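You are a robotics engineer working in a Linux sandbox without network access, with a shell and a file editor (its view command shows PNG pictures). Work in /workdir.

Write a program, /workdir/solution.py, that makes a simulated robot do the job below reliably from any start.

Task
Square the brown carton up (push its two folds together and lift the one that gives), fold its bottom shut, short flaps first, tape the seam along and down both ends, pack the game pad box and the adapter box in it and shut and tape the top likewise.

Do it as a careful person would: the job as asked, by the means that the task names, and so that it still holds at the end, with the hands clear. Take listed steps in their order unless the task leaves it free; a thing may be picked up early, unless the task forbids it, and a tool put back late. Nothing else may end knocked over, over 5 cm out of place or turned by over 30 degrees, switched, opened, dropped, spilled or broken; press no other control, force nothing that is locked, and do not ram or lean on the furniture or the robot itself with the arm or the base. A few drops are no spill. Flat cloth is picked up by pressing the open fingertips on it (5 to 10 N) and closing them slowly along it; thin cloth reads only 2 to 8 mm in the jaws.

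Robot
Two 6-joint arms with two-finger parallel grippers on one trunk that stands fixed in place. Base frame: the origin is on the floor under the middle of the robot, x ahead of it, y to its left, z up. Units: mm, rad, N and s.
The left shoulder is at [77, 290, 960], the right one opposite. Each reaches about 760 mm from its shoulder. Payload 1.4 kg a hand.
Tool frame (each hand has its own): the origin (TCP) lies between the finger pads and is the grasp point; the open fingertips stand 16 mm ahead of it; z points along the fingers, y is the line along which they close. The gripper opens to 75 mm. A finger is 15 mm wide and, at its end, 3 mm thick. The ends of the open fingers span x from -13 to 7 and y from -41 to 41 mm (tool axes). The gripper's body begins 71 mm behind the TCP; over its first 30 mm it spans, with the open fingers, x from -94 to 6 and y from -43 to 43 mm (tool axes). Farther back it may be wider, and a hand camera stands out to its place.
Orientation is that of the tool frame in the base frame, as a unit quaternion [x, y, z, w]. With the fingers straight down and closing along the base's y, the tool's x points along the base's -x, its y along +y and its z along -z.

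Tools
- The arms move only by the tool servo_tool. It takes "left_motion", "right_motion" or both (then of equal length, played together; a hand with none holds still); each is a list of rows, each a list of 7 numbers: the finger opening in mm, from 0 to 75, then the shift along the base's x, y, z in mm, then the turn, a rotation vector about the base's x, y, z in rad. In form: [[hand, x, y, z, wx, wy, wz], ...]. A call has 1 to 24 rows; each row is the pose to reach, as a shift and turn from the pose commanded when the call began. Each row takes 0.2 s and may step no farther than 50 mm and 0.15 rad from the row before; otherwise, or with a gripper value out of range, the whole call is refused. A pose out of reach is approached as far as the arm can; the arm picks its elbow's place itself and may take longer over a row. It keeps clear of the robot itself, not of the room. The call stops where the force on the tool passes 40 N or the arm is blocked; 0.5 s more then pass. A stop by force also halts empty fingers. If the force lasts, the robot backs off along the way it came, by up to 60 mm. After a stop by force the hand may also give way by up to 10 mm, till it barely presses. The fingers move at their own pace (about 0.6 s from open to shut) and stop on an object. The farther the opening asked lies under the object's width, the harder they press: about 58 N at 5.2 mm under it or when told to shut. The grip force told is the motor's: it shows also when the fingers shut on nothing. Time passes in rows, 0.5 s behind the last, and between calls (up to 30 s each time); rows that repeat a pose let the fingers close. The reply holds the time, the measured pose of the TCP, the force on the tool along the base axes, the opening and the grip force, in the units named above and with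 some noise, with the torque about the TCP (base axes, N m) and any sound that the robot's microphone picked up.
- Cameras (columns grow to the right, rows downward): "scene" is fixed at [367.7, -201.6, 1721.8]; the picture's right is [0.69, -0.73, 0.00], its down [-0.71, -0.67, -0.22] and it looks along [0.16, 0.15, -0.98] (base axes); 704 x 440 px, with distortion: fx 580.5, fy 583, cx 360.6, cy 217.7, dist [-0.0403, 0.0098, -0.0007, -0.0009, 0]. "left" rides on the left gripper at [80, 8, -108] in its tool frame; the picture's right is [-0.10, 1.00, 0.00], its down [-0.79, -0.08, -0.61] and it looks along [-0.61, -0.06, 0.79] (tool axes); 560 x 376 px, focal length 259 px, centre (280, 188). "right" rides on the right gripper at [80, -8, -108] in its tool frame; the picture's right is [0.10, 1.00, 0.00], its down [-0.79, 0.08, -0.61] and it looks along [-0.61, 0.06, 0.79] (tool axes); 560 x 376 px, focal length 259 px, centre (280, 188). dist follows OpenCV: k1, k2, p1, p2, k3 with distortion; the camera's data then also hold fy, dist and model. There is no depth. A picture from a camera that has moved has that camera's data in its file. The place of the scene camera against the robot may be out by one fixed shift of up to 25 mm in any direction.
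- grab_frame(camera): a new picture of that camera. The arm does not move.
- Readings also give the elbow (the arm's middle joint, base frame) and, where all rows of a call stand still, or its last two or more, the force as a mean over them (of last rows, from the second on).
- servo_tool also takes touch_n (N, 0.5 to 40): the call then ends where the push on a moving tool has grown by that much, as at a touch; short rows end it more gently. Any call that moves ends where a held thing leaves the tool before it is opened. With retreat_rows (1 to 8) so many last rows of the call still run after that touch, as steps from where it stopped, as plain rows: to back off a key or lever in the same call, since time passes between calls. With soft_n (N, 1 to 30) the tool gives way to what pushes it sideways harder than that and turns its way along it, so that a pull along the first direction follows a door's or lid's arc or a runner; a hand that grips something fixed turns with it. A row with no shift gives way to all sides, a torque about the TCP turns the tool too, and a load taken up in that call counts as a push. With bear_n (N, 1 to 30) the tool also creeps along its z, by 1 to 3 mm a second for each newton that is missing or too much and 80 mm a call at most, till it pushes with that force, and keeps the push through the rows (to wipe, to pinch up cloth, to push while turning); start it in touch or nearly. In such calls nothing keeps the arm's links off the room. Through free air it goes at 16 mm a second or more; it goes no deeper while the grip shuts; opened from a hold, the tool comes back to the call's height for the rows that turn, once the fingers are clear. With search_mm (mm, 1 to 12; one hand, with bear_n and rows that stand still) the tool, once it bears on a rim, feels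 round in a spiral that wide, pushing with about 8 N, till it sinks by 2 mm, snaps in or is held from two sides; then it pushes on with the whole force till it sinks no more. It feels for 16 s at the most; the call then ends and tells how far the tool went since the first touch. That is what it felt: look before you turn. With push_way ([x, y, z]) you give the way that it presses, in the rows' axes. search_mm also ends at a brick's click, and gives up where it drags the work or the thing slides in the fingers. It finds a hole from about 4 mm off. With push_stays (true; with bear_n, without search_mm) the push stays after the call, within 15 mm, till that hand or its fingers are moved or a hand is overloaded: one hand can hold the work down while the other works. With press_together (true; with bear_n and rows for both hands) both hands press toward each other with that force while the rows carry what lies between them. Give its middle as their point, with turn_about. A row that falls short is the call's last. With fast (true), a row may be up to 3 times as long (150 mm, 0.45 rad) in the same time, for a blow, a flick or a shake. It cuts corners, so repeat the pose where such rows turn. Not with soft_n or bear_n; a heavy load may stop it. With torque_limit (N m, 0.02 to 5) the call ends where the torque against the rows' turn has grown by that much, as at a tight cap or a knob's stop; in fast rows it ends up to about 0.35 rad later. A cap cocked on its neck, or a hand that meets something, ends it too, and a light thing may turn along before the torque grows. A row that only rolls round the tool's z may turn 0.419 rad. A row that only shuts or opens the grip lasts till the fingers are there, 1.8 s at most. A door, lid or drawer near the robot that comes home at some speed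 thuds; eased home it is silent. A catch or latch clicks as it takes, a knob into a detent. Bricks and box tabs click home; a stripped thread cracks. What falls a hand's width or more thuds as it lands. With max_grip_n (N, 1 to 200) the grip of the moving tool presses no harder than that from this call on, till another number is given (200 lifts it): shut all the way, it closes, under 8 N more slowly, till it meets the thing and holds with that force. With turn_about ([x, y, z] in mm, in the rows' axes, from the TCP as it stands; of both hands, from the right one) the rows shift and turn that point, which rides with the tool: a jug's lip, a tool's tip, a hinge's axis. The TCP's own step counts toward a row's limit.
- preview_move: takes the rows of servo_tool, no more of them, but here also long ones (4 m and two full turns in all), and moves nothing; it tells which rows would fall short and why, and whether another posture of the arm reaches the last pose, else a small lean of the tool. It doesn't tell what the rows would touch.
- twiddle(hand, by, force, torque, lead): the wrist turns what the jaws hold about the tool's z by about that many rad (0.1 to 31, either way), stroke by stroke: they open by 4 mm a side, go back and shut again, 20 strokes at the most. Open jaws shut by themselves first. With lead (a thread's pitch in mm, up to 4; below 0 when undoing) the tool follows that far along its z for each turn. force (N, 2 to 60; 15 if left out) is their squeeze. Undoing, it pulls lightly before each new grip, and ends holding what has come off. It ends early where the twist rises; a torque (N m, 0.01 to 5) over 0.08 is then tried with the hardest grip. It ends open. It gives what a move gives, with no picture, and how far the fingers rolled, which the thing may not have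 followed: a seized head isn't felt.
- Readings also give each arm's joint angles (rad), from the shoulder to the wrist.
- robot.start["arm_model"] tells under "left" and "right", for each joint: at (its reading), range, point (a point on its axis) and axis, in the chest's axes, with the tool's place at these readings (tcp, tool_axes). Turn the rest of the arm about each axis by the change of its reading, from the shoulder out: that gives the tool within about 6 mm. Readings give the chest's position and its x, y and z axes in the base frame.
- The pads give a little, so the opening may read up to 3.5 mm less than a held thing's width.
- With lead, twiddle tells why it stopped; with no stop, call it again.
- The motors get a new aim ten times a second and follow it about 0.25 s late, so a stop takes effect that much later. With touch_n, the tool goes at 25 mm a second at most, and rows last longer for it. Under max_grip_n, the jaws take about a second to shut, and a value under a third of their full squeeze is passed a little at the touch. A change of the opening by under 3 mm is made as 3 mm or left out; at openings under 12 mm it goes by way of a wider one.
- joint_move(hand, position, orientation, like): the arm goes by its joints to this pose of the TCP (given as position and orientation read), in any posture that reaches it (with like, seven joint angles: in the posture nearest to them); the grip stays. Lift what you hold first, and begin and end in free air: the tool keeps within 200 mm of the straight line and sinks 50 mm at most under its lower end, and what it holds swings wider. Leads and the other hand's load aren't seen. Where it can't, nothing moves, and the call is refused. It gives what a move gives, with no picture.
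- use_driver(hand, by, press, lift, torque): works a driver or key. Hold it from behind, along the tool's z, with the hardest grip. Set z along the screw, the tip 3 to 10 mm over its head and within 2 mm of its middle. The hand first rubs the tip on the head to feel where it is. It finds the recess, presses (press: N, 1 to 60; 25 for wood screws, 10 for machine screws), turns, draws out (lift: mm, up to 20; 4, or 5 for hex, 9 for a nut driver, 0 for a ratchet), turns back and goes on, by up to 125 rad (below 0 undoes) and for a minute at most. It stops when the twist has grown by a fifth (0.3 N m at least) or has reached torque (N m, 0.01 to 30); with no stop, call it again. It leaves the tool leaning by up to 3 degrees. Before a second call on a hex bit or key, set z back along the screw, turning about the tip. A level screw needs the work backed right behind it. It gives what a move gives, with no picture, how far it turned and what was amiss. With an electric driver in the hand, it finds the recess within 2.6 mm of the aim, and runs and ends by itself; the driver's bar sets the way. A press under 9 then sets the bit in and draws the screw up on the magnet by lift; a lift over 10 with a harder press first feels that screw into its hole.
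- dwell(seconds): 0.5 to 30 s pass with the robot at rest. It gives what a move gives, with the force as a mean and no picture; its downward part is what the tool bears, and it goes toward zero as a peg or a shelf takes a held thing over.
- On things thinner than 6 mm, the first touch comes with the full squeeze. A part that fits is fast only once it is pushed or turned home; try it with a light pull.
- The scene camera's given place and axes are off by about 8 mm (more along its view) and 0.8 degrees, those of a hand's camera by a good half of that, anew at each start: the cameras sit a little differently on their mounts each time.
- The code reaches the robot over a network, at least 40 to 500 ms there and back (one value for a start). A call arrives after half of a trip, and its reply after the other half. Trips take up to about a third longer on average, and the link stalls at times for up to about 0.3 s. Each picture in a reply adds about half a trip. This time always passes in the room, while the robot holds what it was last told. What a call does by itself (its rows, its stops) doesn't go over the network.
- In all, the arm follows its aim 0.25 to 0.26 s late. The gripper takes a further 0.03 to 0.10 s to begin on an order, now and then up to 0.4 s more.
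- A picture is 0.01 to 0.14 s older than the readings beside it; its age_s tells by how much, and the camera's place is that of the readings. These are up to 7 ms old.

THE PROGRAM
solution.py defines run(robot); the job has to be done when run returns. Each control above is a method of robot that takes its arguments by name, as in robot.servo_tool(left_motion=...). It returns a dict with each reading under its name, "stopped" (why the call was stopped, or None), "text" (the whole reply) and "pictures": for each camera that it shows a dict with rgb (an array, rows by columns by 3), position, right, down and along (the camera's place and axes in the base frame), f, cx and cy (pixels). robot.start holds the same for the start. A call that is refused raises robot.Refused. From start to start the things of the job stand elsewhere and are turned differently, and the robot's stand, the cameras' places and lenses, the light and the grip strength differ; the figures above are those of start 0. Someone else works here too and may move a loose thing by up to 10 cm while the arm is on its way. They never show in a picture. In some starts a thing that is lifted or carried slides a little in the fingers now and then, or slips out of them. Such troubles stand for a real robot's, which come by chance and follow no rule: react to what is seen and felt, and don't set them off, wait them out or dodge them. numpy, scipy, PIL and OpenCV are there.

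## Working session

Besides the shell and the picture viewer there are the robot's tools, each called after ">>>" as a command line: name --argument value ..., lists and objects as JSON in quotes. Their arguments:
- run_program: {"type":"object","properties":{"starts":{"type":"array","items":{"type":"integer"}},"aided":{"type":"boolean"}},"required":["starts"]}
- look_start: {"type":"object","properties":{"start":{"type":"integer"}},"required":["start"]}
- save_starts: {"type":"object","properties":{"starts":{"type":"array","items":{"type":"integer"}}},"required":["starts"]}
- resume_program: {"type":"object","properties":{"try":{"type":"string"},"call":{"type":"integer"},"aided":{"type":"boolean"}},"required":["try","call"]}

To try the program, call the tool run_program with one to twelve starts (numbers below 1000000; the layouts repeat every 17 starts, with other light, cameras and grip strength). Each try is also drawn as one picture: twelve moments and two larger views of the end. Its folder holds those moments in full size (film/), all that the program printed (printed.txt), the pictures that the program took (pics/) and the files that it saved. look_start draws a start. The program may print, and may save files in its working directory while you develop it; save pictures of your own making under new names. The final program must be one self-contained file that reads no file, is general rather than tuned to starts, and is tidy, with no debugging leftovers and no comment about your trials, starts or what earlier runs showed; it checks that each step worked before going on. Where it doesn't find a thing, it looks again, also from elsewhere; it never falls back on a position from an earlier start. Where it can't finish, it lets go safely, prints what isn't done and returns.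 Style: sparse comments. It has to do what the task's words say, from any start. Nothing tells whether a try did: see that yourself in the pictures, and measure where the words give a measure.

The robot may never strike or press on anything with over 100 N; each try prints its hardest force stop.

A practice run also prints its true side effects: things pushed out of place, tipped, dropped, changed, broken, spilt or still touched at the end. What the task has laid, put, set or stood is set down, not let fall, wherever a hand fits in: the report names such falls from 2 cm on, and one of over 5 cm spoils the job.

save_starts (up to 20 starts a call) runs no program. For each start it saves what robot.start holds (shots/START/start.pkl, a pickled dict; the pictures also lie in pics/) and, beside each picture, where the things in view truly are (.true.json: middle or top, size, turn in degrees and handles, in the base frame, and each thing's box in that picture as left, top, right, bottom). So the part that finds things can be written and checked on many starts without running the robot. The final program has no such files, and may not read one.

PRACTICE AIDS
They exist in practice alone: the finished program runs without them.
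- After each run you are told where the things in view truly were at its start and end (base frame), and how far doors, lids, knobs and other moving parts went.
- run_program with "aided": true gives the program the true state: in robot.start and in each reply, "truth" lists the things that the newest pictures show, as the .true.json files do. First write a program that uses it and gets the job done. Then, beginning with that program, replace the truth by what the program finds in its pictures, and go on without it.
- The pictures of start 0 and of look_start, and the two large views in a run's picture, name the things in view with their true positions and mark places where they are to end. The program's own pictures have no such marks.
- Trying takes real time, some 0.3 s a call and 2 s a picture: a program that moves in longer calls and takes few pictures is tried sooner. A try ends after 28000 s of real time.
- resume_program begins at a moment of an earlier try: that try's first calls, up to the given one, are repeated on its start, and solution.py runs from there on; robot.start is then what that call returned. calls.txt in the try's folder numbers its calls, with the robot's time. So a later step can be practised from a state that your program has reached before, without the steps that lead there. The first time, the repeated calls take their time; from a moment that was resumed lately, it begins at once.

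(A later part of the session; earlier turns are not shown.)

```bash
cd /workdir; cat prog/1_geometry.py prog/2_arm.py
```

```text
"""Squares up a flat carton, shuts and tapes its bottom, packs two boxes in it, and shuts and tapes its top."""
import math

import cv2
import numpy as np
from scipy.spatial.transform import Rotation

HANDS = ("left", "right")
SIDE = {"left": 1.0, "right": -1.0}
OTHER = {"left": "right", "right": "left"}
X, Y, Z = np.eye(3)
TABLE_Z = 740.0
rad = math.radians


class Failed(Exception):
    pass


# ---------------------------------------------------------------- geometry

def vec(*a):
    return np.array(a, float)


def unit(v):
    v = np.asarray(v, float)
    return v / np.linalg.norm(v)


def sin(degrees):
    return math.sin(rad(degrees))


def cos(degrees):
    return math.cos(rad(degrees))


def rot(v):
    return cv2.Rodrigues(np.asarray(v, float))[0]


def spin(axis, degrees):
    return rot(axis * rad(degrees))


def rotvec(R):
    return Rotation.from_matrix(R).as_rotvec()


def pose(p=(0, 0, 0), R=np.eye(3)):
    T = np.eye(4)
    T[:3, :3], T[:3, 3] = R, p
    return T


def placed(x, y, yaw, z=TABLE_Z):
    return pose((x, y, z), spin(Z, yaw))


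def inv(T):
    return pose(-T[:3, :3].T @ T[:3, 3], T[:3, :3].T)


def at(T, p):
    return np.asarray(p, float) @ T[:3, :3].T + T[:3, 3]


def shifted(T, d):
    return pose(T[:3, 3] + d, T[:3, :3])


def nudged(T, d):
    """T moved by three shifts and three turns in its own axes."""
    return T @ pose(d[:3], rot(d[3:]))


def aim(z, x):
    """Tool axes with the fingers along z and the camera's side toward x."""
    z = unit(z)
    x = unit(np.asarray(x, float) - z * np.dot(x, z))
    return np.c_[x, np.cross(z, x), z]


def pointing(heading, pitch):
    """Tool axes with the fingers pitched down along a heading and the camera under them."""
    d = vec(cos(heading), sin(heading), 0)
    return aim(d * cos(pitch) - Z * sin(pitch), -d * sin(pitch) - Z * cos(pitch))


def blend(A, B, t):
    w = rotvec(B[:3, :3] @ A[:3, :3].T)
    return pose(A[:3, 3] + t * (B[:3, 3] - A[:3, 3]), rot(w * t) @ A[:3, :3])


def gap(A, B):
    turn = np.clip((np.sum(A[:3, :3] * B[:3, :3]) - 1) / 2, -1, 1)
    return np.linalg.norm(A[:3, 3] - B[:3, 3]), math.acos(turn)


def wrap(degrees, period=360):
    return (degrees + period / 2) % period - period / 2


CORNERS = np.array([(i, j, k) for i in (0, 1) for j in (0, 1) for k in (0, 1)], float)
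EDGES = np.array([(a, b) for a in range(8) for b in range(a) if a ^ b in (1, 2, 4)])


def block(origin, *sides):
    return origin + CORNERS @ np.array(sides, float)


def span(low, high):
    return vec(*low) + CORNERS * (vec(*high) - vec(*low))


def distances(points, blocks):
    """The signed distance from each point to the nearest block."""
    sides = blocks[:, [4, 2, 1]] - blocks[:, :1]
    size = np.linalg.norm(sides, axis=2)
    axes = (sides / size[..., None]).reshape(-1, 3)
    middle = (axes * np.repeat(blocks.mean(1), 3, 0)).sum(1)
    d = abs(points @ axes.T - middle).reshape(*points.shape[:-1], -1, 3) - size / 2
    return (np.linalg.norm(np.maximum(d, 0), axis=-1) + np.minimum(d.max(-1), 0)).min(-1)


# ---------------------------------------------------------------- arm model

UPPER, FORE, FORE_BEND, WRIST, TOOL = 264.0, 252.3, 0.2401, 74.0, vec(43.8, 0, 166.4)
LOW = vec(-2.583, -1.536, 0.47, -1.536, 0.035, -2.059)
HIGH = vec(3.019, 2.059, 3.054, 1.536, 3.107, 2.059)
GAIN = vec(80, 80, 80, 10, 10, 10)
FLEX = vec(0.002, 0.002, 0.002, 0.006, 0.01, 0.01)
GIVE = 1 / GAIN + FLEX
TIP = vec(-3, 0, 16)


def joints_for(hand, T):
    """The joint angles for a tool pose; beyond the arm's length the third goes on falling below its limit."""
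    s, R = SIDE[hand], T[:3, :3]
    w = T[:3, 3] - R @ TOOL - vec(60, 300 * s, 960)
    yaw = math.atan2(w[1], w[0])
    out, side = vec(math.cos(yaw), math.sin(yaw), 0), vec(-math.sin(yaw), math.cos(yaw), 0)
    pitch = math.atan2(R[:, 2] @ out, R[2, 2]) % (2 * math.pi)
    swing = math.asin(min(max(R[:, 2] @ side, -1), 1))
    r, h = w @ out - 20 - WRIST * math.sin(pitch), w[2] - WRIST * math.cos(pitch)
    c = (r * r + h * h - UPPER ** 2 - FORE ** 2) / (2 * UPPER * FORE)
    bend = math.acos(max(c, -1)) if c < 0.99 else 0.1415 - 3 * (c - 0.99)
    q2 = math.atan2(r, h) - math.atan2(FORE * math.sin(bend), UPPER + FORE * math.cos(bend))
    q3 = bend + FORE_BEND
    x0 = out * math.cos(pitch) - Z * math.sin(pitch)
    roll = math.atan2(-x0 @ R[:, 1], x0 @ R[:, 0])
    return vec(-s * yaw, q2, q3, pitch - q2 - q3, math.pi / 2 + s * swing, -s * roll)


def links_for(hand, q):
    """Shoulder, elbow, wrist and wrist centre, and the tool's pose, for one set of joint angles or many."""
    s = SIDE[hand]
    q = np.moveaxis(np.asarray(q, float), -1, 0)[..., None]
    out, side = X * np.cos(q[0]) - s * Y * np.sin(q[0]), s * X * np.sin(q[0]) + Y * np.cos(q[0])
    pitch, swing, roll = q[1] + q[2] + q[3], s * (q[4] - math.pi / 2), -s * q[5]
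    points = [vec(60, 300 * s, 960) + 20 * out]
    for length, a in ((UPPER, q[1]), (FORE, q[1] + q[2] - FORE_BEND), (WRIST, pitch)):
        points.append(points[-1] + length * (out * np.sin(a) + Z * np.cos(a)))
    ahead, x = out * np.sin(pitch) + Z * np.cos(pitch), out * np.cos(pitch) - Z * np.sin(pitch)
    y, z = side * np.cos(swing) - ahead * np.sin(swing), ahead * np.cos(swing) + side * np.sin(swing)
    T = np.zeros(out.shape[:-1] + (4, 4))
    T[..., :3, :3] = np.stack([x * np.cos(roll) + y * np.sin(roll), y * np.cos(roll) - x * np.sin(roll), z], -1)
    T[..., :3, 3], T[..., 3, 3] = points[-1] + T[..., :3, :3] @ TOOL, 1
    return np.stack(points, -2), T


def jacobian(hand, q, point=(0, 0, 0)):
    """How a point of the tool shifts (m) and how the tool turns with each joint."""
    T = links_for(hand, q + 1e-5 * np.eye(7, 6))[1]
    p = T[:, :3, :3] @ vec(*point) + T[:, :3, 3]
    turn = T[:6, :3, :3] @ T[6, :3, :3].T
    return np.c_[(p[:6] - p[6]) / 1000, turn[:, [2, 0, 1], [1, 2, 0]]].T / 1e-5


def sag(hand, q):
    """How far the arm's own weight bends it beyond its readings."""
    P, T = links_for(hand, q)
    out = vec(math.cos(q[0]), -SIDE[hand] * math.sin(q[0]), 0)
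    reach = np.vstack([(P[:3] + P[1:]) / 2, at(T, (-35, 0, -105))]) @ out
    torque = [vec(12.2, 8.4, 4.5, 9.5)[j:] @ (reach[j:] - P[j] @ out) / 1000 for j in range(3)]
    wrist = -9.5 * jacobian(hand, q, (-35, 0, -105))[2, 4]
    return vec(0, *torque, wrist, 0) * vec(0, 0.0021, 0.0006, 0.006, 0.011, 0)


def loaded(hand, T, *loads, torque=(0, 0, 0)):
    """The command under which the soft arm rests at T while it exerts these forces at these points of the tool."""
    q = joints_for(hand, T)
    wrench = np.r_[0, 0, 0, torque] + sum(np.r_[f, np.cross(T[:3, :3] @ p / 1000, f)] for f, p in loads)
    return links_for(hand, q + GIVE * (wrench @ jacobian(hand, q)))[1]


def tip_at(p, R):
    return pose(p - R @ TIP, R)


def hand_balls(hand, width):
    """Balls (x, y, z, radius) that wrap the hand, in the tool's axes."""
    balls = [(-3 - 26 * t, s * (width / 2 + 2 + 8 * t), 11 - 72 * t, 6 + 15 * t) for t in (0, 0.2, 0.45, 0.7, 1)
             for s in (-1, 1)]
    balls += [(x, y, -88, 19) for x in (-77, -44, -11) for y in (-27, 0, 27)]
    balls += [(-44, 0, -125, 38), (-44, 0, -166, 42), (18, 0, -128, 12), (50, 4 * SIDE[hand], -124, 12)]
    return np.array(balls + [(87, 8 * SIDE[hand], -117, 21)])


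ALONG_ARM = np.array([np.interp(np.r_[0.3:2.81:0.125], range(4), row) for row in np.eye(4)]).T


def arm_balls(hand, q, on_tool):
    """The middles and radii of balls that wrap the whole arm."""
    P, T = links_for(hand, q)
    tool = on_tool[:, :3] @ np.swapaxes(T[..., :3, :3], -1, -2) + T[..., None, :3, 3]
    return np.concatenate([ALONG_ARM @ P, tool], -2), np.r_[np.full(len(ALONG_ARM), 42.0), on_tool[:, 3]]


class Arm:
    """One arm. `now` and `aim` are true poses; `errors` hold what its readings and its camera's place are off by."""
    USUAL = np.r_[np.radians([0, -1.7, 0.5, 0, 0, 0]), 0, 0, -4, np.zeros(6)]
    SPREAD = np.r_[np.radians([0.8, 0.7, 0.8, 3, 2, 3]), 12, 10, 6, 4, 4, 8, np.radians([0.5, 0.5, 0.5])]

    def __init__(self, hand):
        self.hand, self.errors, self.grip, self.load = hand, self.USUAL.copy(), 75.0, np.zeros((0, 4))
        self.read = self.sent = self.width = None

    def posture(self, bent=True):
        q = joints_for(self.hand, self.read)
        return q + sag(self.hand, q) - bent * FLEX * self.torque()

    def torque(self):
        return (joints_for(self.hand, self.sent) - joints_for(self.hand, self.read)) * GAIN

    def true(self, q, errors=None):
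        errors = self.errors if errors is None else errors
        return shifted(links_for(self.hand, q + errors[:6])[1], errors[6:9])

    @property
    def now(self):
        return self.true(self.posture())

    @property
    def aim(self):
        q = joints_for(self.hand, self.sent)
        return self.true(q + sag(self.hand, q))

    @property
    def tip(self):
        return at(self.now, TIP)

    def motor_angles(self, T):
        q = joints_for(self.hand, shifted(T, -self.errors[6:9])) - self.errors[:6]
        return q - sag(self.hand, q)

    def margin(self, *poses):
        """The least room (rad) that any joint has left at these poses."""
        q = np.array([self.motor_angles(T) for T in poses])
        return min((q - LOW).min(), (HIGH - q).min())

    def command(self, T):
        return links_for(self.hand, np.clip(self.motor_angles(T), LOW + 0.01, HIGH - 0.01))[1]

    def exerted(self, point=TIP):
        """The force that the hand exerts at this point of the tool, judged by how far the joints lag."""
        lever = jacobian(self.hand, joints_for(self.hand, self.now), point)[:3].T
        weight = vec(1, 1, 1, 4, 4, 4)
        return np.linalg.lstsq(lever * weight[:, None], self.torque() * weight, rcond=None)[0]

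    def balls(self, q, width=None):
        width = max(self.grip, self.width) if width is None else width
        return arm_balls(self.hand, q, np.vstack([hand_balls(self.hand, width), self.load]))


# ---------------------------------------------------------------- motion

BODY = np.array([span((-200, -170, 0), (50, 170, 1000)), span((-200, -170, 1000), (130, 170, 1700))])


class Arms:
    def __init__(self, robot):
        self.robot, self.heard, self.chance = robot, [], np.random.default_rng(0)
        self.left, self.right = Arm("left"), Arm("right")
        self.take(robot.start)
        self.let_be()

    def __getitem__(self, hand):
        return getattr(self, hand)

    def let_be(self):
        for h in HANDS:
            self[h].sent = self[h].read

    def take(self, reply):
        for line in reply.get("text", "").split("\n"):
            if line.startswith("heard:"):
                self.heard += line[6:].replace(",", " ").split()
        for h in HANDS:
            if h + "_position" in reply:
                self[h].read = pose(reply[h + "_position"], Rotation.from_quat(reply[h + "_orientation"]).as_matrix())
                self[h].width = reply[h + "_grip_width"]
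        return reply

    def wait(self, seconds):
        self.take(self.robot.dwell(seconds=seconds))

    def play(self, tracks, grip=None, **options):
        """Runs through lists of poses, one a row. Returns why it stopped, if it did."""
        for h, width in (grip or {}).items():
            self[h].grip = width
        n = max(map(len, tracks.values()))
        tracks = {h: [self[h].command(T) for T in t + t[-1:] * (n - len(t))] for h, t in tracks.items()}
        tracks = split_long_rows({h: [self[h].sent] + t for h, t in tracks.items()})
        for i in range(0, max(map(len, tracks.values())), 24):
            rows = {}
            for h, track in tracks.items():
                A = self[h].sent
                rows[h + "_motion"] = [
                    np.r_[self[h].grip, T[:3, 3] - A[:3, 3], rotvec(T[:3, :3] @ A[:3, :3].T)].tolist()
                    for T in track[i:i + 24]]
            reply = self.take(self.robot.servo_tool(**rows, **options))
            stopped = reply["stopped"] or ("out of reach" if "out of reach" in reply["text"] else None)
            if stopped:
                self.let_be()
                return stopped
            for h, track in tracks.items():
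                self[h].sent = track[i:i + 24][-1]
        return None

    def go(self, step=15.0, turn=0.08, rest=0, grip=None, options=None, **ways):
        """Moves each hand straight through its poses; the hands keep in step."""
        ways = {h: [self[h].aim] + (w if isinstance(w, list) else [w]) for h, w in ways.items()}
        legs = max(map(len, ways.values()))
        ways = {h: w + w[-1:] * (legs - len(w)) for h, w in ways.items()}
        tracks = {h: [] for h in ways}
        for k in range(1, legs):
            n = max(1, math.ceil(max(max(d / step, a / turn) for d, a in (gap(*w[k - 1:k + 1]) for w in ways.values()))))
            for h, w in ways.items():
                tracks[h] += [blend(w[k - 1], w[k], (i + 1) / n) for i in range(n)]
        return self.play({h: t + t[-1:] * rest for h, t in tracks.items()}, grip, **(options or {}))

    def fingers(self, rest=3, options=None, **widths):
        return self.play({h: [self[h].aim] * rest for h in widths}, widths, **(options or {}))

    def room(self, hand, q, blocks, width=None):
        """For each posture, how far the arm stays from these blocks and how near it may come to the other arm."""
        middles, radii = self[hand].balls(q, width)
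        other = self[OTHER[hand]]
        far, sizes = other.balls(joints_for(other.hand, other.now))
        apart = np.linalg.norm(middles[..., None, :] - far, axis=-1) - sizes - radii[:, None]
        body = distances(middles[..., 8:, :], BODY) - radii[8:]
        return np.stack([(distances(middles, blocks) - radii).min(-1), apart.min((-1, -2)) - 30, body.min(-1)], -1)

    def route(self, hand, goal, blocks, width):
        """A way through joint space that keeps clear of the blocks and of the robot, or None."""
        a, b = joints_for(hand, self[hand].aim), joints_for(hand, goal)
        ends = self.room(hand, np.array([a, b]), blocks, width)
        low, high = np.minimum(np.minimum(a, b), LOW + 0.12), np.maximum(np.maximum(a, b), HIGH - 0.12)
        best, shortest = None, np.inf
        for attempt in range(900):
            if best is not None and (attempt == 1 or attempt > 250):
                break
            share = np.sort(self.chance.uniform(0, 1, (min(attempt, 1 + attempt % 3), 1)), 0)
            noise = self.chance.normal(0, 1, (len(share), 6)) * vec(1, 1, 1, 1.5, 1.5, 1) * self.chance.uniform(0.03, 0.5)
            stops = np.vstack([a, np.clip(a + share * (b - a) + noise - vec(0, 1, 0, 0, 0, 0) * abs(noise[:, 1:2]),
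                                          low, high), b])
            length = np.r_[0, np.cumsum(np.linalg.norm(np.diff(stops, axis=0) * (500, 500, 400, 280, 200, 110), axis=1))]
            if length[-1] >= shortest:
                continue
            along = np.linspace(0, length[-1], int(length[-1] / 18) + 3)
            q = np.array([np.interp(along, length, column) for column in stops.T]).T
            need = np.minimum(ends[0] - 1 + 0.15 * along[:, None], ends[1] - 1 + 0.15 * along[::-1, None])
            if (self.room(hand, q, blocks, width) >= np.minimum(need, 25)).all():
                best, shortest = q, length[-1]
        return best

    def travel(self, blocks, grip=None, speed=1.0, **goals):
        """Brings the hands to their goals through free air, one after the other."""
        waiting, grip = list(goals), grip or {}
        for _ in range(4 * len(goals)):
            h = waiting.pop(0)
            width = max(self[h].width, grip.get(h, 0))
            way = self.route(h, goals[h], blocks, width)
            try:
                if way is None or self.play({h: evenly(links_for(h, way)[1], 42 * speed, 0.13 * speed)},
                                            {h: grip.get(h, self[h].grip)}):
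                    waiting.append(h)
            except self.robot.Refused:
                waiting.append(h)
            if not waiting:
                return
        raise Failed(f"no free way for the {waiting[0]} hand")


def evenly(poses, step, turn):
    """Rows of even length along a list of poses."""
    along = np.cumsum([0] + [max(d / step, a / turn, 1e-6) for d, a in map(gap, poses, poses[1:])])
    places = np.interp(np.linspace(0, along[-1], math.ceil(along[-1]) + 1)[1:], along, range(len(poses)))
    return [blend(poses[int(t)], poses[min(int(t) + 1, len(poses) - 1)], t % 1) for t in places]


def split_long_rows(tracks):
    """The rows after the first of each track, with rows put in where a step is longer than the robot takes."""
    rows = {h: [] for h in tracks}
    for k in range(1, max(map(len, tracks.values()))):
        n = max(1, math.ceil(max(max(d / 48, a / 0.145) for d, a in (gap(*t[k - 1:k + 1]) for t in tracks.values()))))
        for h, t in tracks.items():
            rows[h] += [blend(t[k - 1], t[k], (i + 1) / n) for i in range(n)]
    return rows
```

```bash
cd /workdir; cat prog/3_see.py prog/4_things.py prog/5_job.py src/dev.py src/t1.py mk.sh dry.py
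```

```text
# ---------------------------------------------------------------- pictures

GREY, TABLE, CARD, BLUE, GREEN, TAPE, RED, UNSEEN = range(8)
TINTS = np.array([(0, -0.03), (-0.43, -0.2), (0.2, -0.35), (-0.55, 0.5), (-0.74, -0.46), (0.4, -0.8), (0.85, -0.05)],
                 np.float32)


def tints(rgb):
    """Log red and log blue over green, freed of the camera's colour cast."""
    logs = np.log(cv2.GaussianBlur(rgb.astype(np.float32), (0, 0), 0.7) + 4)
    tint = logs[..., [0, 2]] - logs[..., [1]]
    good = (rgb.max(2) < 245) & (rgb.max(2) > 25)
    count = np.histogram2d(*tint[good].T, 200, [[-1, 1], [-1, 1]])[0]
    count = np.log1p(cv2.GaussianBlur(count, (0, 0), 2.5))
    score = 0
    for kind, weight in ((GREY, 1), (TABLE, 1), (CARD, 0.7)):
        i, j = np.round(TINTS[kind] * 100).astype(int) + 65
        score = score + weight * count[i:i + 71, j:j + 71]
    cast = (np.array(np.unravel_index(score.argmax(), score.shape)) - 35) / 100
    return tint - cast.astype(np.float32)


class View:
    """A picture with its camera's place: `told` as the robot gives it, `T` as it truly is."""

    def __init__(self, camera, picture):
        self.camera = camera
        axes = np.c_[picture["right"], picture["down"], picture["along"]]
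        self.told = self.T = pose(picture["position"], Rotation.from_matrix(axes).as_matrix())
        self.f = vec(picture["f"], picture.get("fy", picture["f"]))
        self.centre = vec(picture["cx"], picture["cy"]) - 0.5
        self.dist = np.array(picture.get("dist", np.zeros(5)), float)
        self.tint = tints(picture["rgb"])
        self.kind = ((self.tint[:, :, None] - TINTS) ** 2).sum(-1).argmin(-1).astype(np.uint8)

    def project(self, points, T=None):
        T = self.T if T is None else T
        p = (np.asarray(points, float) - T[:3, 3]) @ T[:3, :3]
        x, y = np.moveaxis(np.clip(p[..., :2] / np.maximum(p[..., 2:], 1), -30, 30), -1, 0)
        k1, k2, p1, p2, k3 = self.dist
        r = np.minimum(x * x + y * y, 1)
        s = 1 + r * (k1 + r * (k2 + r * k3))
        return np.stack([x * s + 2 * p1 * x * y + p2 * (r + 2 * x * x),
                         y * s + p1 * (r + 2 * y * y) + 2 * p2 * x * y], -1) * self.f + self.centre

    def kinds(self, points):
        """The kind of colour in which each point of a two-dimensional array shows."""
        return sample(self.kind, self.project(points), UNSEEN)

    def cover(self, blocks, T=None):
        mask = np.zeros(self.kind.shape, np.uint8)
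        for corners in self.project(blocks, T):
            cv2.fillConvexPoly(mask, cv2.convexHull(np.round(corners * 16).astype(np.int32)), 1, shift=4)
        return mask


def sample(image, pixels, outside=0, smooth=False):
    p = np.asarray(pixels, np.float32)
    return cv2.remap(image, p[..., 0], p[..., 1], cv2.INTER_LINEAR if smooth else cv2.INTER_NEAREST,
                     borderMode=cv2.BORDER_CONSTANT, borderValue=outside)


def between(blocks, corner, t):
    points = blocks.reshape(-1, 3)
    return points[corner[:, 0]] * (1 - t[:, None]) + points[corner[:, 1]] * t[:, None]


def outline(view, T, blocks, inside, outside, reach, spacing=5.0):
    """Pairs points on the blocks' outline with the nearest place where the inside colours meet the outside ones."""
    pixels = view.project(blocks, T)
    ends = pixels[:, EDGES].reshape(-1, 2, 2)
    count = (np.minimum(np.linalg.norm(ends[:, 1] - ends[:, 0], axis=1), 1500) // spacing).astype(int)
    edge = np.repeat(np.arange(len(ends)), count)
    if not len(edge):
        return None
    t = np.concatenate([(np.arange(n) + 0.5) / n for n in count if n])
    corner = (edge // len(EDGES) * 8)[:, None] + EDGES[edge % len(EDGES)]
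    p = view.project(between(blocks, corner, t), T)
    normal = (ends[edge, 1] - ends[edge, 0])[:, ::-1] * (1, -1)
    normal /= np.linalg.norm(normal, axis=1, keepdims=True)
    normal *= np.sign(((p - pixels.mean(1)[edge // len(EDGES)]) * normal).sum(1) + 1e-6)[:, None]
    free = sample(view.cover(blocks, T), p[:, None] + vec(1.3, 4, 8)[:, None] * normal[:, None], 1).max(1) == 0
    if not free.any():
        return None
    corner, t, p, normal = corner[free], t[free], p[free], normal[free]
    steps = np.arange(-reach - 4, reach + 4.1, 0.5)
    line = p[:, None] + steps[:, None] * normal[:, None]
    kind, tint = sample(view.kind, line, UNSEEN), sample(view.tint, line, smooth=True)
    n = len(steps) - 17
    inner, outer = np.isin(kind, inside), np.isin(kind, outside)
    way, middle = tint[:, 14:14 + n] - tint[:, 3:3 + n], (tint[:, 14:14 + n] + tint[:, 3:3 + n]) / 2
    before, after = (((tint[:, k:k + n] - middle) * way).sum(-1) for k in (8, 9))
    hit = (before < 0) & (after >= 0) & inner[:, 3:3 + n] & outer[:, 14:14 + n]
    found = hit.any(1)
    i = np.where(hit, abs(steps[8:8 + n]), 1e9).argmin(1)[found]
    a, b = before[found, i], after[found, i]
    seen = p[found] + (steps[i + 8] + 0.5 * a / (a - b))[:, None] * normal[found]
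    return corner[found], t[found], normal[found], seen


def fit(model, guess, spread, reaches=(14, 7, 3, 2)):
    """Fits the numbers that model() turns into (view, camera pose, blocks, inside, outside) items. Returns them,
    their uncertainty and each item's count of matching outline points."""
    guess, spread = np.array(guess, float), np.array(spread, float)
    u = np.zeros(len(guess))
    for reach in reaches:
        pairs = [outline(*item, reach) for item in model(guess + u * spread)]

        def misses(u):
            return [((view.project(between(blocks, *pair[:2]), T) - pair[3]) * pair[2]).sum(1) if pair else np.zeros(0)
                    for (view, T, blocks, _, _), pair in zip(model(guess + u * spread), pairs)]

        for _ in range(2):
            r = np.concatenate(misses(u))
            J = np.array([np.concatenate(misses(u + d)) - r for d in 1e-3 * np.eye(len(u))]).T / 1e-3
            weight = 0.2 / (1 + (r / max(0.25 * reach, 0.8)) ** 2)
            H = J.T * weight @ J + np.eye(len(u))
            u = u - np.linalg.solve(H, J.T @ (weight * r) + u)
    unsure = np.sqrt(np.diag(np.linalg.inv(H))) * spread
    return guess + u * spread, unsure, np.array([(abs(r) < 1.6).sum() for r in misses(u)])


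def search(views, marks, worth, guess, reach, steps):
    """The (x, y, yaw) on a grid round the guess at which the marks show the colours of most worth, and that worth."""
    xs, ys, yaws = (g + np.arange(-(r // s), r // s + 1) * s for g, r, s in zip(guess, reach, steps))
    spots = np.array([(x, y, 0) for x in xs for y in ys])
    best = -np.inf, None
    for yaw in yaws:
        points = spots[:, None] + at(placed(0, 0, yaw), marks)
        score = np.mean([worth[view.kinds(points)].mean(1) for view in views], 0)
        score -= 0.03 * np.linalg.norm((np.c_[spots[:, :2], [yaw] * len(spots)] - guess) / np.maximum(reach, 1), axis=1)
        best = max(best, (score.max(), (*spots[score.argmax(), :2], yaw)))
    return np.array(best[1]), best[0]


# ---------------------------------------------------------------- things

def carton_panels(square=90.0, up=(0, 0, 0, 0), down=(0, 0, 0, 0)):
    """Walls and flaps about the tube's middle; flap angles in the order -x, -y, +x, +y."""
    c, s = 80 * cos(square), 80 * sin(square)
    folds = [vec(-s, 110 + c, 0), vec(-s, c - 110, 0), vec(s, -110 - c, 0), vec(s, 110 - c, 0)]
    panels = []
    for k in range(4):
        a, b, half = folds[k], folds[(k + 1) % 4], (51, 47)[k % 2]
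        e = unit(b - a)
        n, over = vec(e[1], -e[0], 0), 3 * (k % 2) * e
        panels.append(block(a - over - half * Z, b - a + 2 * over, 3 * n, 2 * half * Z))
        for end, angle in ((Z, up[k]), (-Z, down[k])):
            face = n * cos(angle) + end * sin(angle)
            panels.append(block(a + 3 * e + 1.5 * (n - face) + half * end, b - a - 6 * e, 3 * face,
                                80 * (end * cos(angle) - n * sin(angle))))
    return np.array(panels)


def lying_carton(square):
    """The carton on its side, about the middle of the wall that it lies on; the tube runs along x."""
    return at(pose((0, -80 * cos(square), 3 + 80 * sin(square)), np.c_[Z, Y, -X]), carton_panels(square))


def marks_on(blocks, count=120):
    chance = np.random.default_rng(0)
    chosen = blocks[np.arange(count) % len(blocks)]
    share = 0.5 + 0.47 * np.sin(chance.uniform(-1.6, 1.6, (count, 1, 3)))
    return chosen[:, 0] + (share @ (chosen[:, [4, 2, 1]] - chosen[:, :1]))[:, 0]


def worths(**kinds):
    table = np.zeros(8)
    table[[TABLE, GREY, CARD, BLUE, GREEN, TAPE, RED]] = [kinds.get(name, usual) for name, usual in (
        ("table", -1), ("grey", 0), ("card", -0.5), ("blue", -0.5), ("green", -0.5), ("tape", -0.5), ("red", -0.5))]
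    return table


# ---------------------------------------------------------------- the job

PARK = {"left": tip_at(vec(230, 290, 990), pointing(0, 85)), "right": tip_at(vec(200, -400, 990), pointing(-20, 85))}
SCENE_SPREAD = np.r_[16, 16, 22, np.radians([0.8, 0.8, 0.8])]
CAMERA = {h: vec(80, 8 * SIDE[h], -108) for h in HANDS}
CLEAR_SIGHT = unit((-0.3, 0, 0.95))


class Job:
    def __init__(self, robot):
        self.robot, self.arms, self.scene_errors = robot, Arms(robot), np.zeros(6)
        self.left, self.right = self.arms.left, self.arms.right
        self.room = np.array([span((0, -900, 0), (900, 900, 810)), span((0, 385, 0), (900, 900, 2000)),
                              span((520, -500, 0), (900, 250, 1020))])

    def look(self, camera):
        view = View(camera, self.arms.take(self.robot.grab_frame(camera=camera))["pictures"][camera])
        if camera in HANDS:
            view.posture, view.mount = self.arms[camera].posture(), inv(self.arms[camera].read) @ view.told
        view.T = self.camera_pose(view)
        return view

    def camera_pose(self, view, errors=None):
        if view.camera == "scene":
            return nudged(view.told, self.scene_errors if errors is None else errors)
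        arm = self.arms[view.camera]
        errors = arm.errors if errors is None else errors
        return nudged(arm.true(view.posture, errors) @ view.mount, errors[9:])

    def blocks(self):
        return self.room

    def travel(self, grip=None, **goals):
        self.arms.travel(self.blocks(), grip, **goals)

    def viewpoints(self, hand, target, near, far, count):
        """Free poses, as (joint angles, pose), from which the hand's camera sees the target beside the fingers."""
        arm, chance, blocks, found = self.arms[hand], self.arms.chance, self.blocks(), []
        for _ in range(60 * count):
            R = pointing(chance.uniform(-140, 140), chance.uniform(20, 115)) @ rot(Z * chance.uniform(-2.2, 2.2))
            sight = R @ unit(CLEAR_SIGHT + Y * chance.uniform(-0.25, 0.25))
            T = pose(target - sight * chance.uniform(near, far) - R @ CAMERA[hand], R)
            if sight[2] < -0.5 and arm.margin(T) > 0.15:
                q = joints_for(hand, T)
                if arm.balls(q)[0][18:, 0].min() > 130 and self.arms.room(hand, q, blocks, 75).min() > 25:
                    found.append((q, T))
                    if len(found) == count:
                        break
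        return found

    def calibrate(self):
        """Learns the errors of the arms and the cameras from many views of the flat carton."""
        flat = lying_carton(2)
        self.travel(**PARK)
        views = [self.look("scene")]
        place, worth = search(views, marks_on(flat), worths(card=1), (420, -80, 0), (220, 200, 50), (12, 12, 5))
        for h in HANDS:
            choice = self.viewpoints(h, at(placed(*place), (0, -80, 0)), 280, 400, 200)
            picked = choice[:1]
            while len(picked) < min(10, len(choice)):
                picked.append(max(choice, key=lambda c: min(
                    np.linalg.norm((c[0] - q) * (1.5, 1.5, 1.5, 1, 1, 0.5)) for q, _ in picked)))
            for _, T in sorted(picked, key=lambda c: c[0][5] * SIDE[h]):
                self.travel(**{h: T})
                views.append(self.look(h))
            self.travel(**{h: PARK[h]})
        views.append(self.look("scene"))
        parts = {"scene": slice(3, 9), "left": slice(9, 24), "right": slice(24, 39)}

        def model(p):
            blocks = at(placed(*p[:3]), flat)
            return [(v, self.camera_pose(v, p[parts[v.camera]]), blocks, [CARD], [TABLE]) for v in views]

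        p, _, matches = fit(model, np.r_[place, np.zeros(6), Arm.USUAL, Arm.USUAL],
                            np.r_[40, 40, 10, SCENE_SPREAD, Arm.SPREAD, Arm.SPREAD], (45, 30, 14, 7, 3, 2, 2))
        self.scene_errors, self.left.errors, self.right.errors = (p[part] for part in parts.values())
        log('calibrated', place, worth, p[:3], matches)
        for view in views:
            view.T = self.camera_pose(view)
        return p[:3]


# ---- development only
import os, json, pickle, glob, time
_LOG=open('log.txt','a')
def log(*a):
    with np.printoptions(precision=1,suppress=True,linewidth=220):
        print(*[round(float(v),2) if isinstance(v,(float,np.floating)) else v for v in a],file=_LOG,flush=True)
TRUTH={}; SHOTS=[]; CLOCK=[0]
_take=Arms.take
def _dev_take(self,reply):
    extra=[l.replace('approached as far as the arm can','')[:200] for l in reply.get('text','').split('\n') if l and not l.startswith(('stops so far','time','left_','right_','chest','left joints','right joints','stopped: None','truth'))]
    if extra and reply is not self.robot.start: log('   TEXT',reply.get('time'),extra)
    self.reply=reply; CLOCK[0]=reply.get('time',CLOCK[0])
    if reply.get('truth'):
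        TRUTH.update({t['name']:dict(t,time=CLOCK[0]) for t in reply['truth']})
    return _take(self,reply)
Arms.take=_dev_take
_look=Job.look
def _dev_look(self,camera):
    v=_look(self,camera); r=self.arms.reply; p=r['pictures'][camera]
    v.number=len(SHOTS)
    SHOTS.append(dict(cam=camera,time=CLOCK[0],pic={k:(cv2.imencode('.jpg',x[:,:,::-1],[cv2.IMWRITE_JPEG_QUALITY,97,cv2.IMWRITE_JPEG_SAMPLING_FACTOR,cv2.IMWRITE_JPEG_SAMPLING_FACTOR_444])[1] if k=='rgb' else x) for k,x in p.items()},truth=r.get('truth'),T=v.T,posture=getattr(v,'posture',None),mount=getattr(v,'mount',None),now={h:self.arms[h].now for h in HANDS},w={h:self.arms[h].width for h in HANDS}))
    pickle.dump(SHOTS[-1],open('shot%03d.pkl'%v.number,'wb'))
    return v
Job.look=_dev_look
def run(robot):
    job=Job(robot); t0=time.process_time()
    p=job.calibrate(); log('truth',TRUTH.get('brown carton'),CLOCK,time.process_time()-t0)
    for e in (job.left.errors,job.right.errors): log(np.degrees(e[:6]),e[6:12],np.degrees(e[12:]))
    log(job.scene_errors[:3],np.degrees(job.scene_errors[3:]))
    pickle.dump(dict(place=p,left=job.left.errors,right=job.right.errors,scene=job.scene_errors),open('errors.pkl','wb'))
    for h,n,y in (('left','game pad box',190),('right','red tape gun',-490)):
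        for k,(near,far) in enumerate(((330,400),(330,400),(220,260),(220,260))):
            target=vec(p[0]+20,y,760)
            if k>1 and n in TRUTH: target=vec(*TRUTH['adapter box' if (k==3 and h=='left') else n]['centre'])
            c=job.viewpoints(h,target,near,far,30)
            if not c: log('no view',h,k); continue
            T=min(c,key=lambda c:(c[1][:3,:3]@CLEAR_SIGHT)[2]+0.15*abs(c[0][5]))[1] if k%2==0 else c[0][1]
            job.travel(**{h:T}); job.look(h)
        job.travel(**{h:PARK[h]})
#!/bin/bash
# usage: mk.sh parts... -> solution.py
cd /workdir; cat "$@" > solution.py; python3 -m py_compile solution.py
"""Dry run of solution.py on a perfect mock robot. usage: dry.py START"""
import sys,os,glob,pickle,traceback,numpy as np
from scipy.spatial.transform import Rotation as Ro
os.makedirs('/workdir/tmp/dry',exist_ok=True); os.chdir('/workdir/tmp/dry'); open('log.txt','w'); sys.path.insert(0,'/workdir')
import solution as S
class Mock:
    class Refused(Exception): pass
    def __init__(s,start):
        s.start=pickle.load(open(f'/workdir/shots/{start}/start.pkl','rb')); s.pics=s.start['pictures']; s.n=0
        s.T={h:S.pose(s.start[h+'_position'],Ro.from_quat(s.start[h+'_orientation']).as_matrix()) for h in S.HANDS}; s.w={h:75 for h in S.HANDS}; s.t=0
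    def reply(s):
        r=dict(time=round(s.t,1),stopped=None,text='',pictures=s.pics)
        for h in S.HANDS: r.update({h+'_position':s.T[h][:3,3],h+'_orientation':Ro.from_matrix(s.T[h][:3,:3]).as_quat(),h+'_grip_width':s.w[h]})
        return r
    def servo_tool(s,**k):
        s.n+=1
        for h in S.HANDS:
            rows=k.get(h+'_motion')
            if rows is None: continue
            Ts=[S.pose(s.T[h][:3,3]+r[1:4],S.rot(r[4:])@s.T[h][:3,:3]) for r in rows]
            g=[S.gap(a,b) for a,b in zip([s.T[h]]+Ts,Ts)]
            if max(a for a,b in g)>50 or max(b for a,b in g)>.15: print('call',s.n,h,'STEP',np.max(g,0))
            s.T[h]=Ts[-1]; s.w[h]=rows[-1][0]
        s.t+=0.5+0.2*len(k.get('left_motion') or k['right_motion']); return s.reply()
    def grab_frame(s,**k): return s.reply()
    def dwell(s,seconds): s.t+=seconds; return s.reply()
if __name__=='__main__':
    m=Mock(int(sys.argv[1])); S.run(m); print(open('log.txt').read()); print('dry run done: %d calls, t=%.0f'%(m.n,m.t))
```

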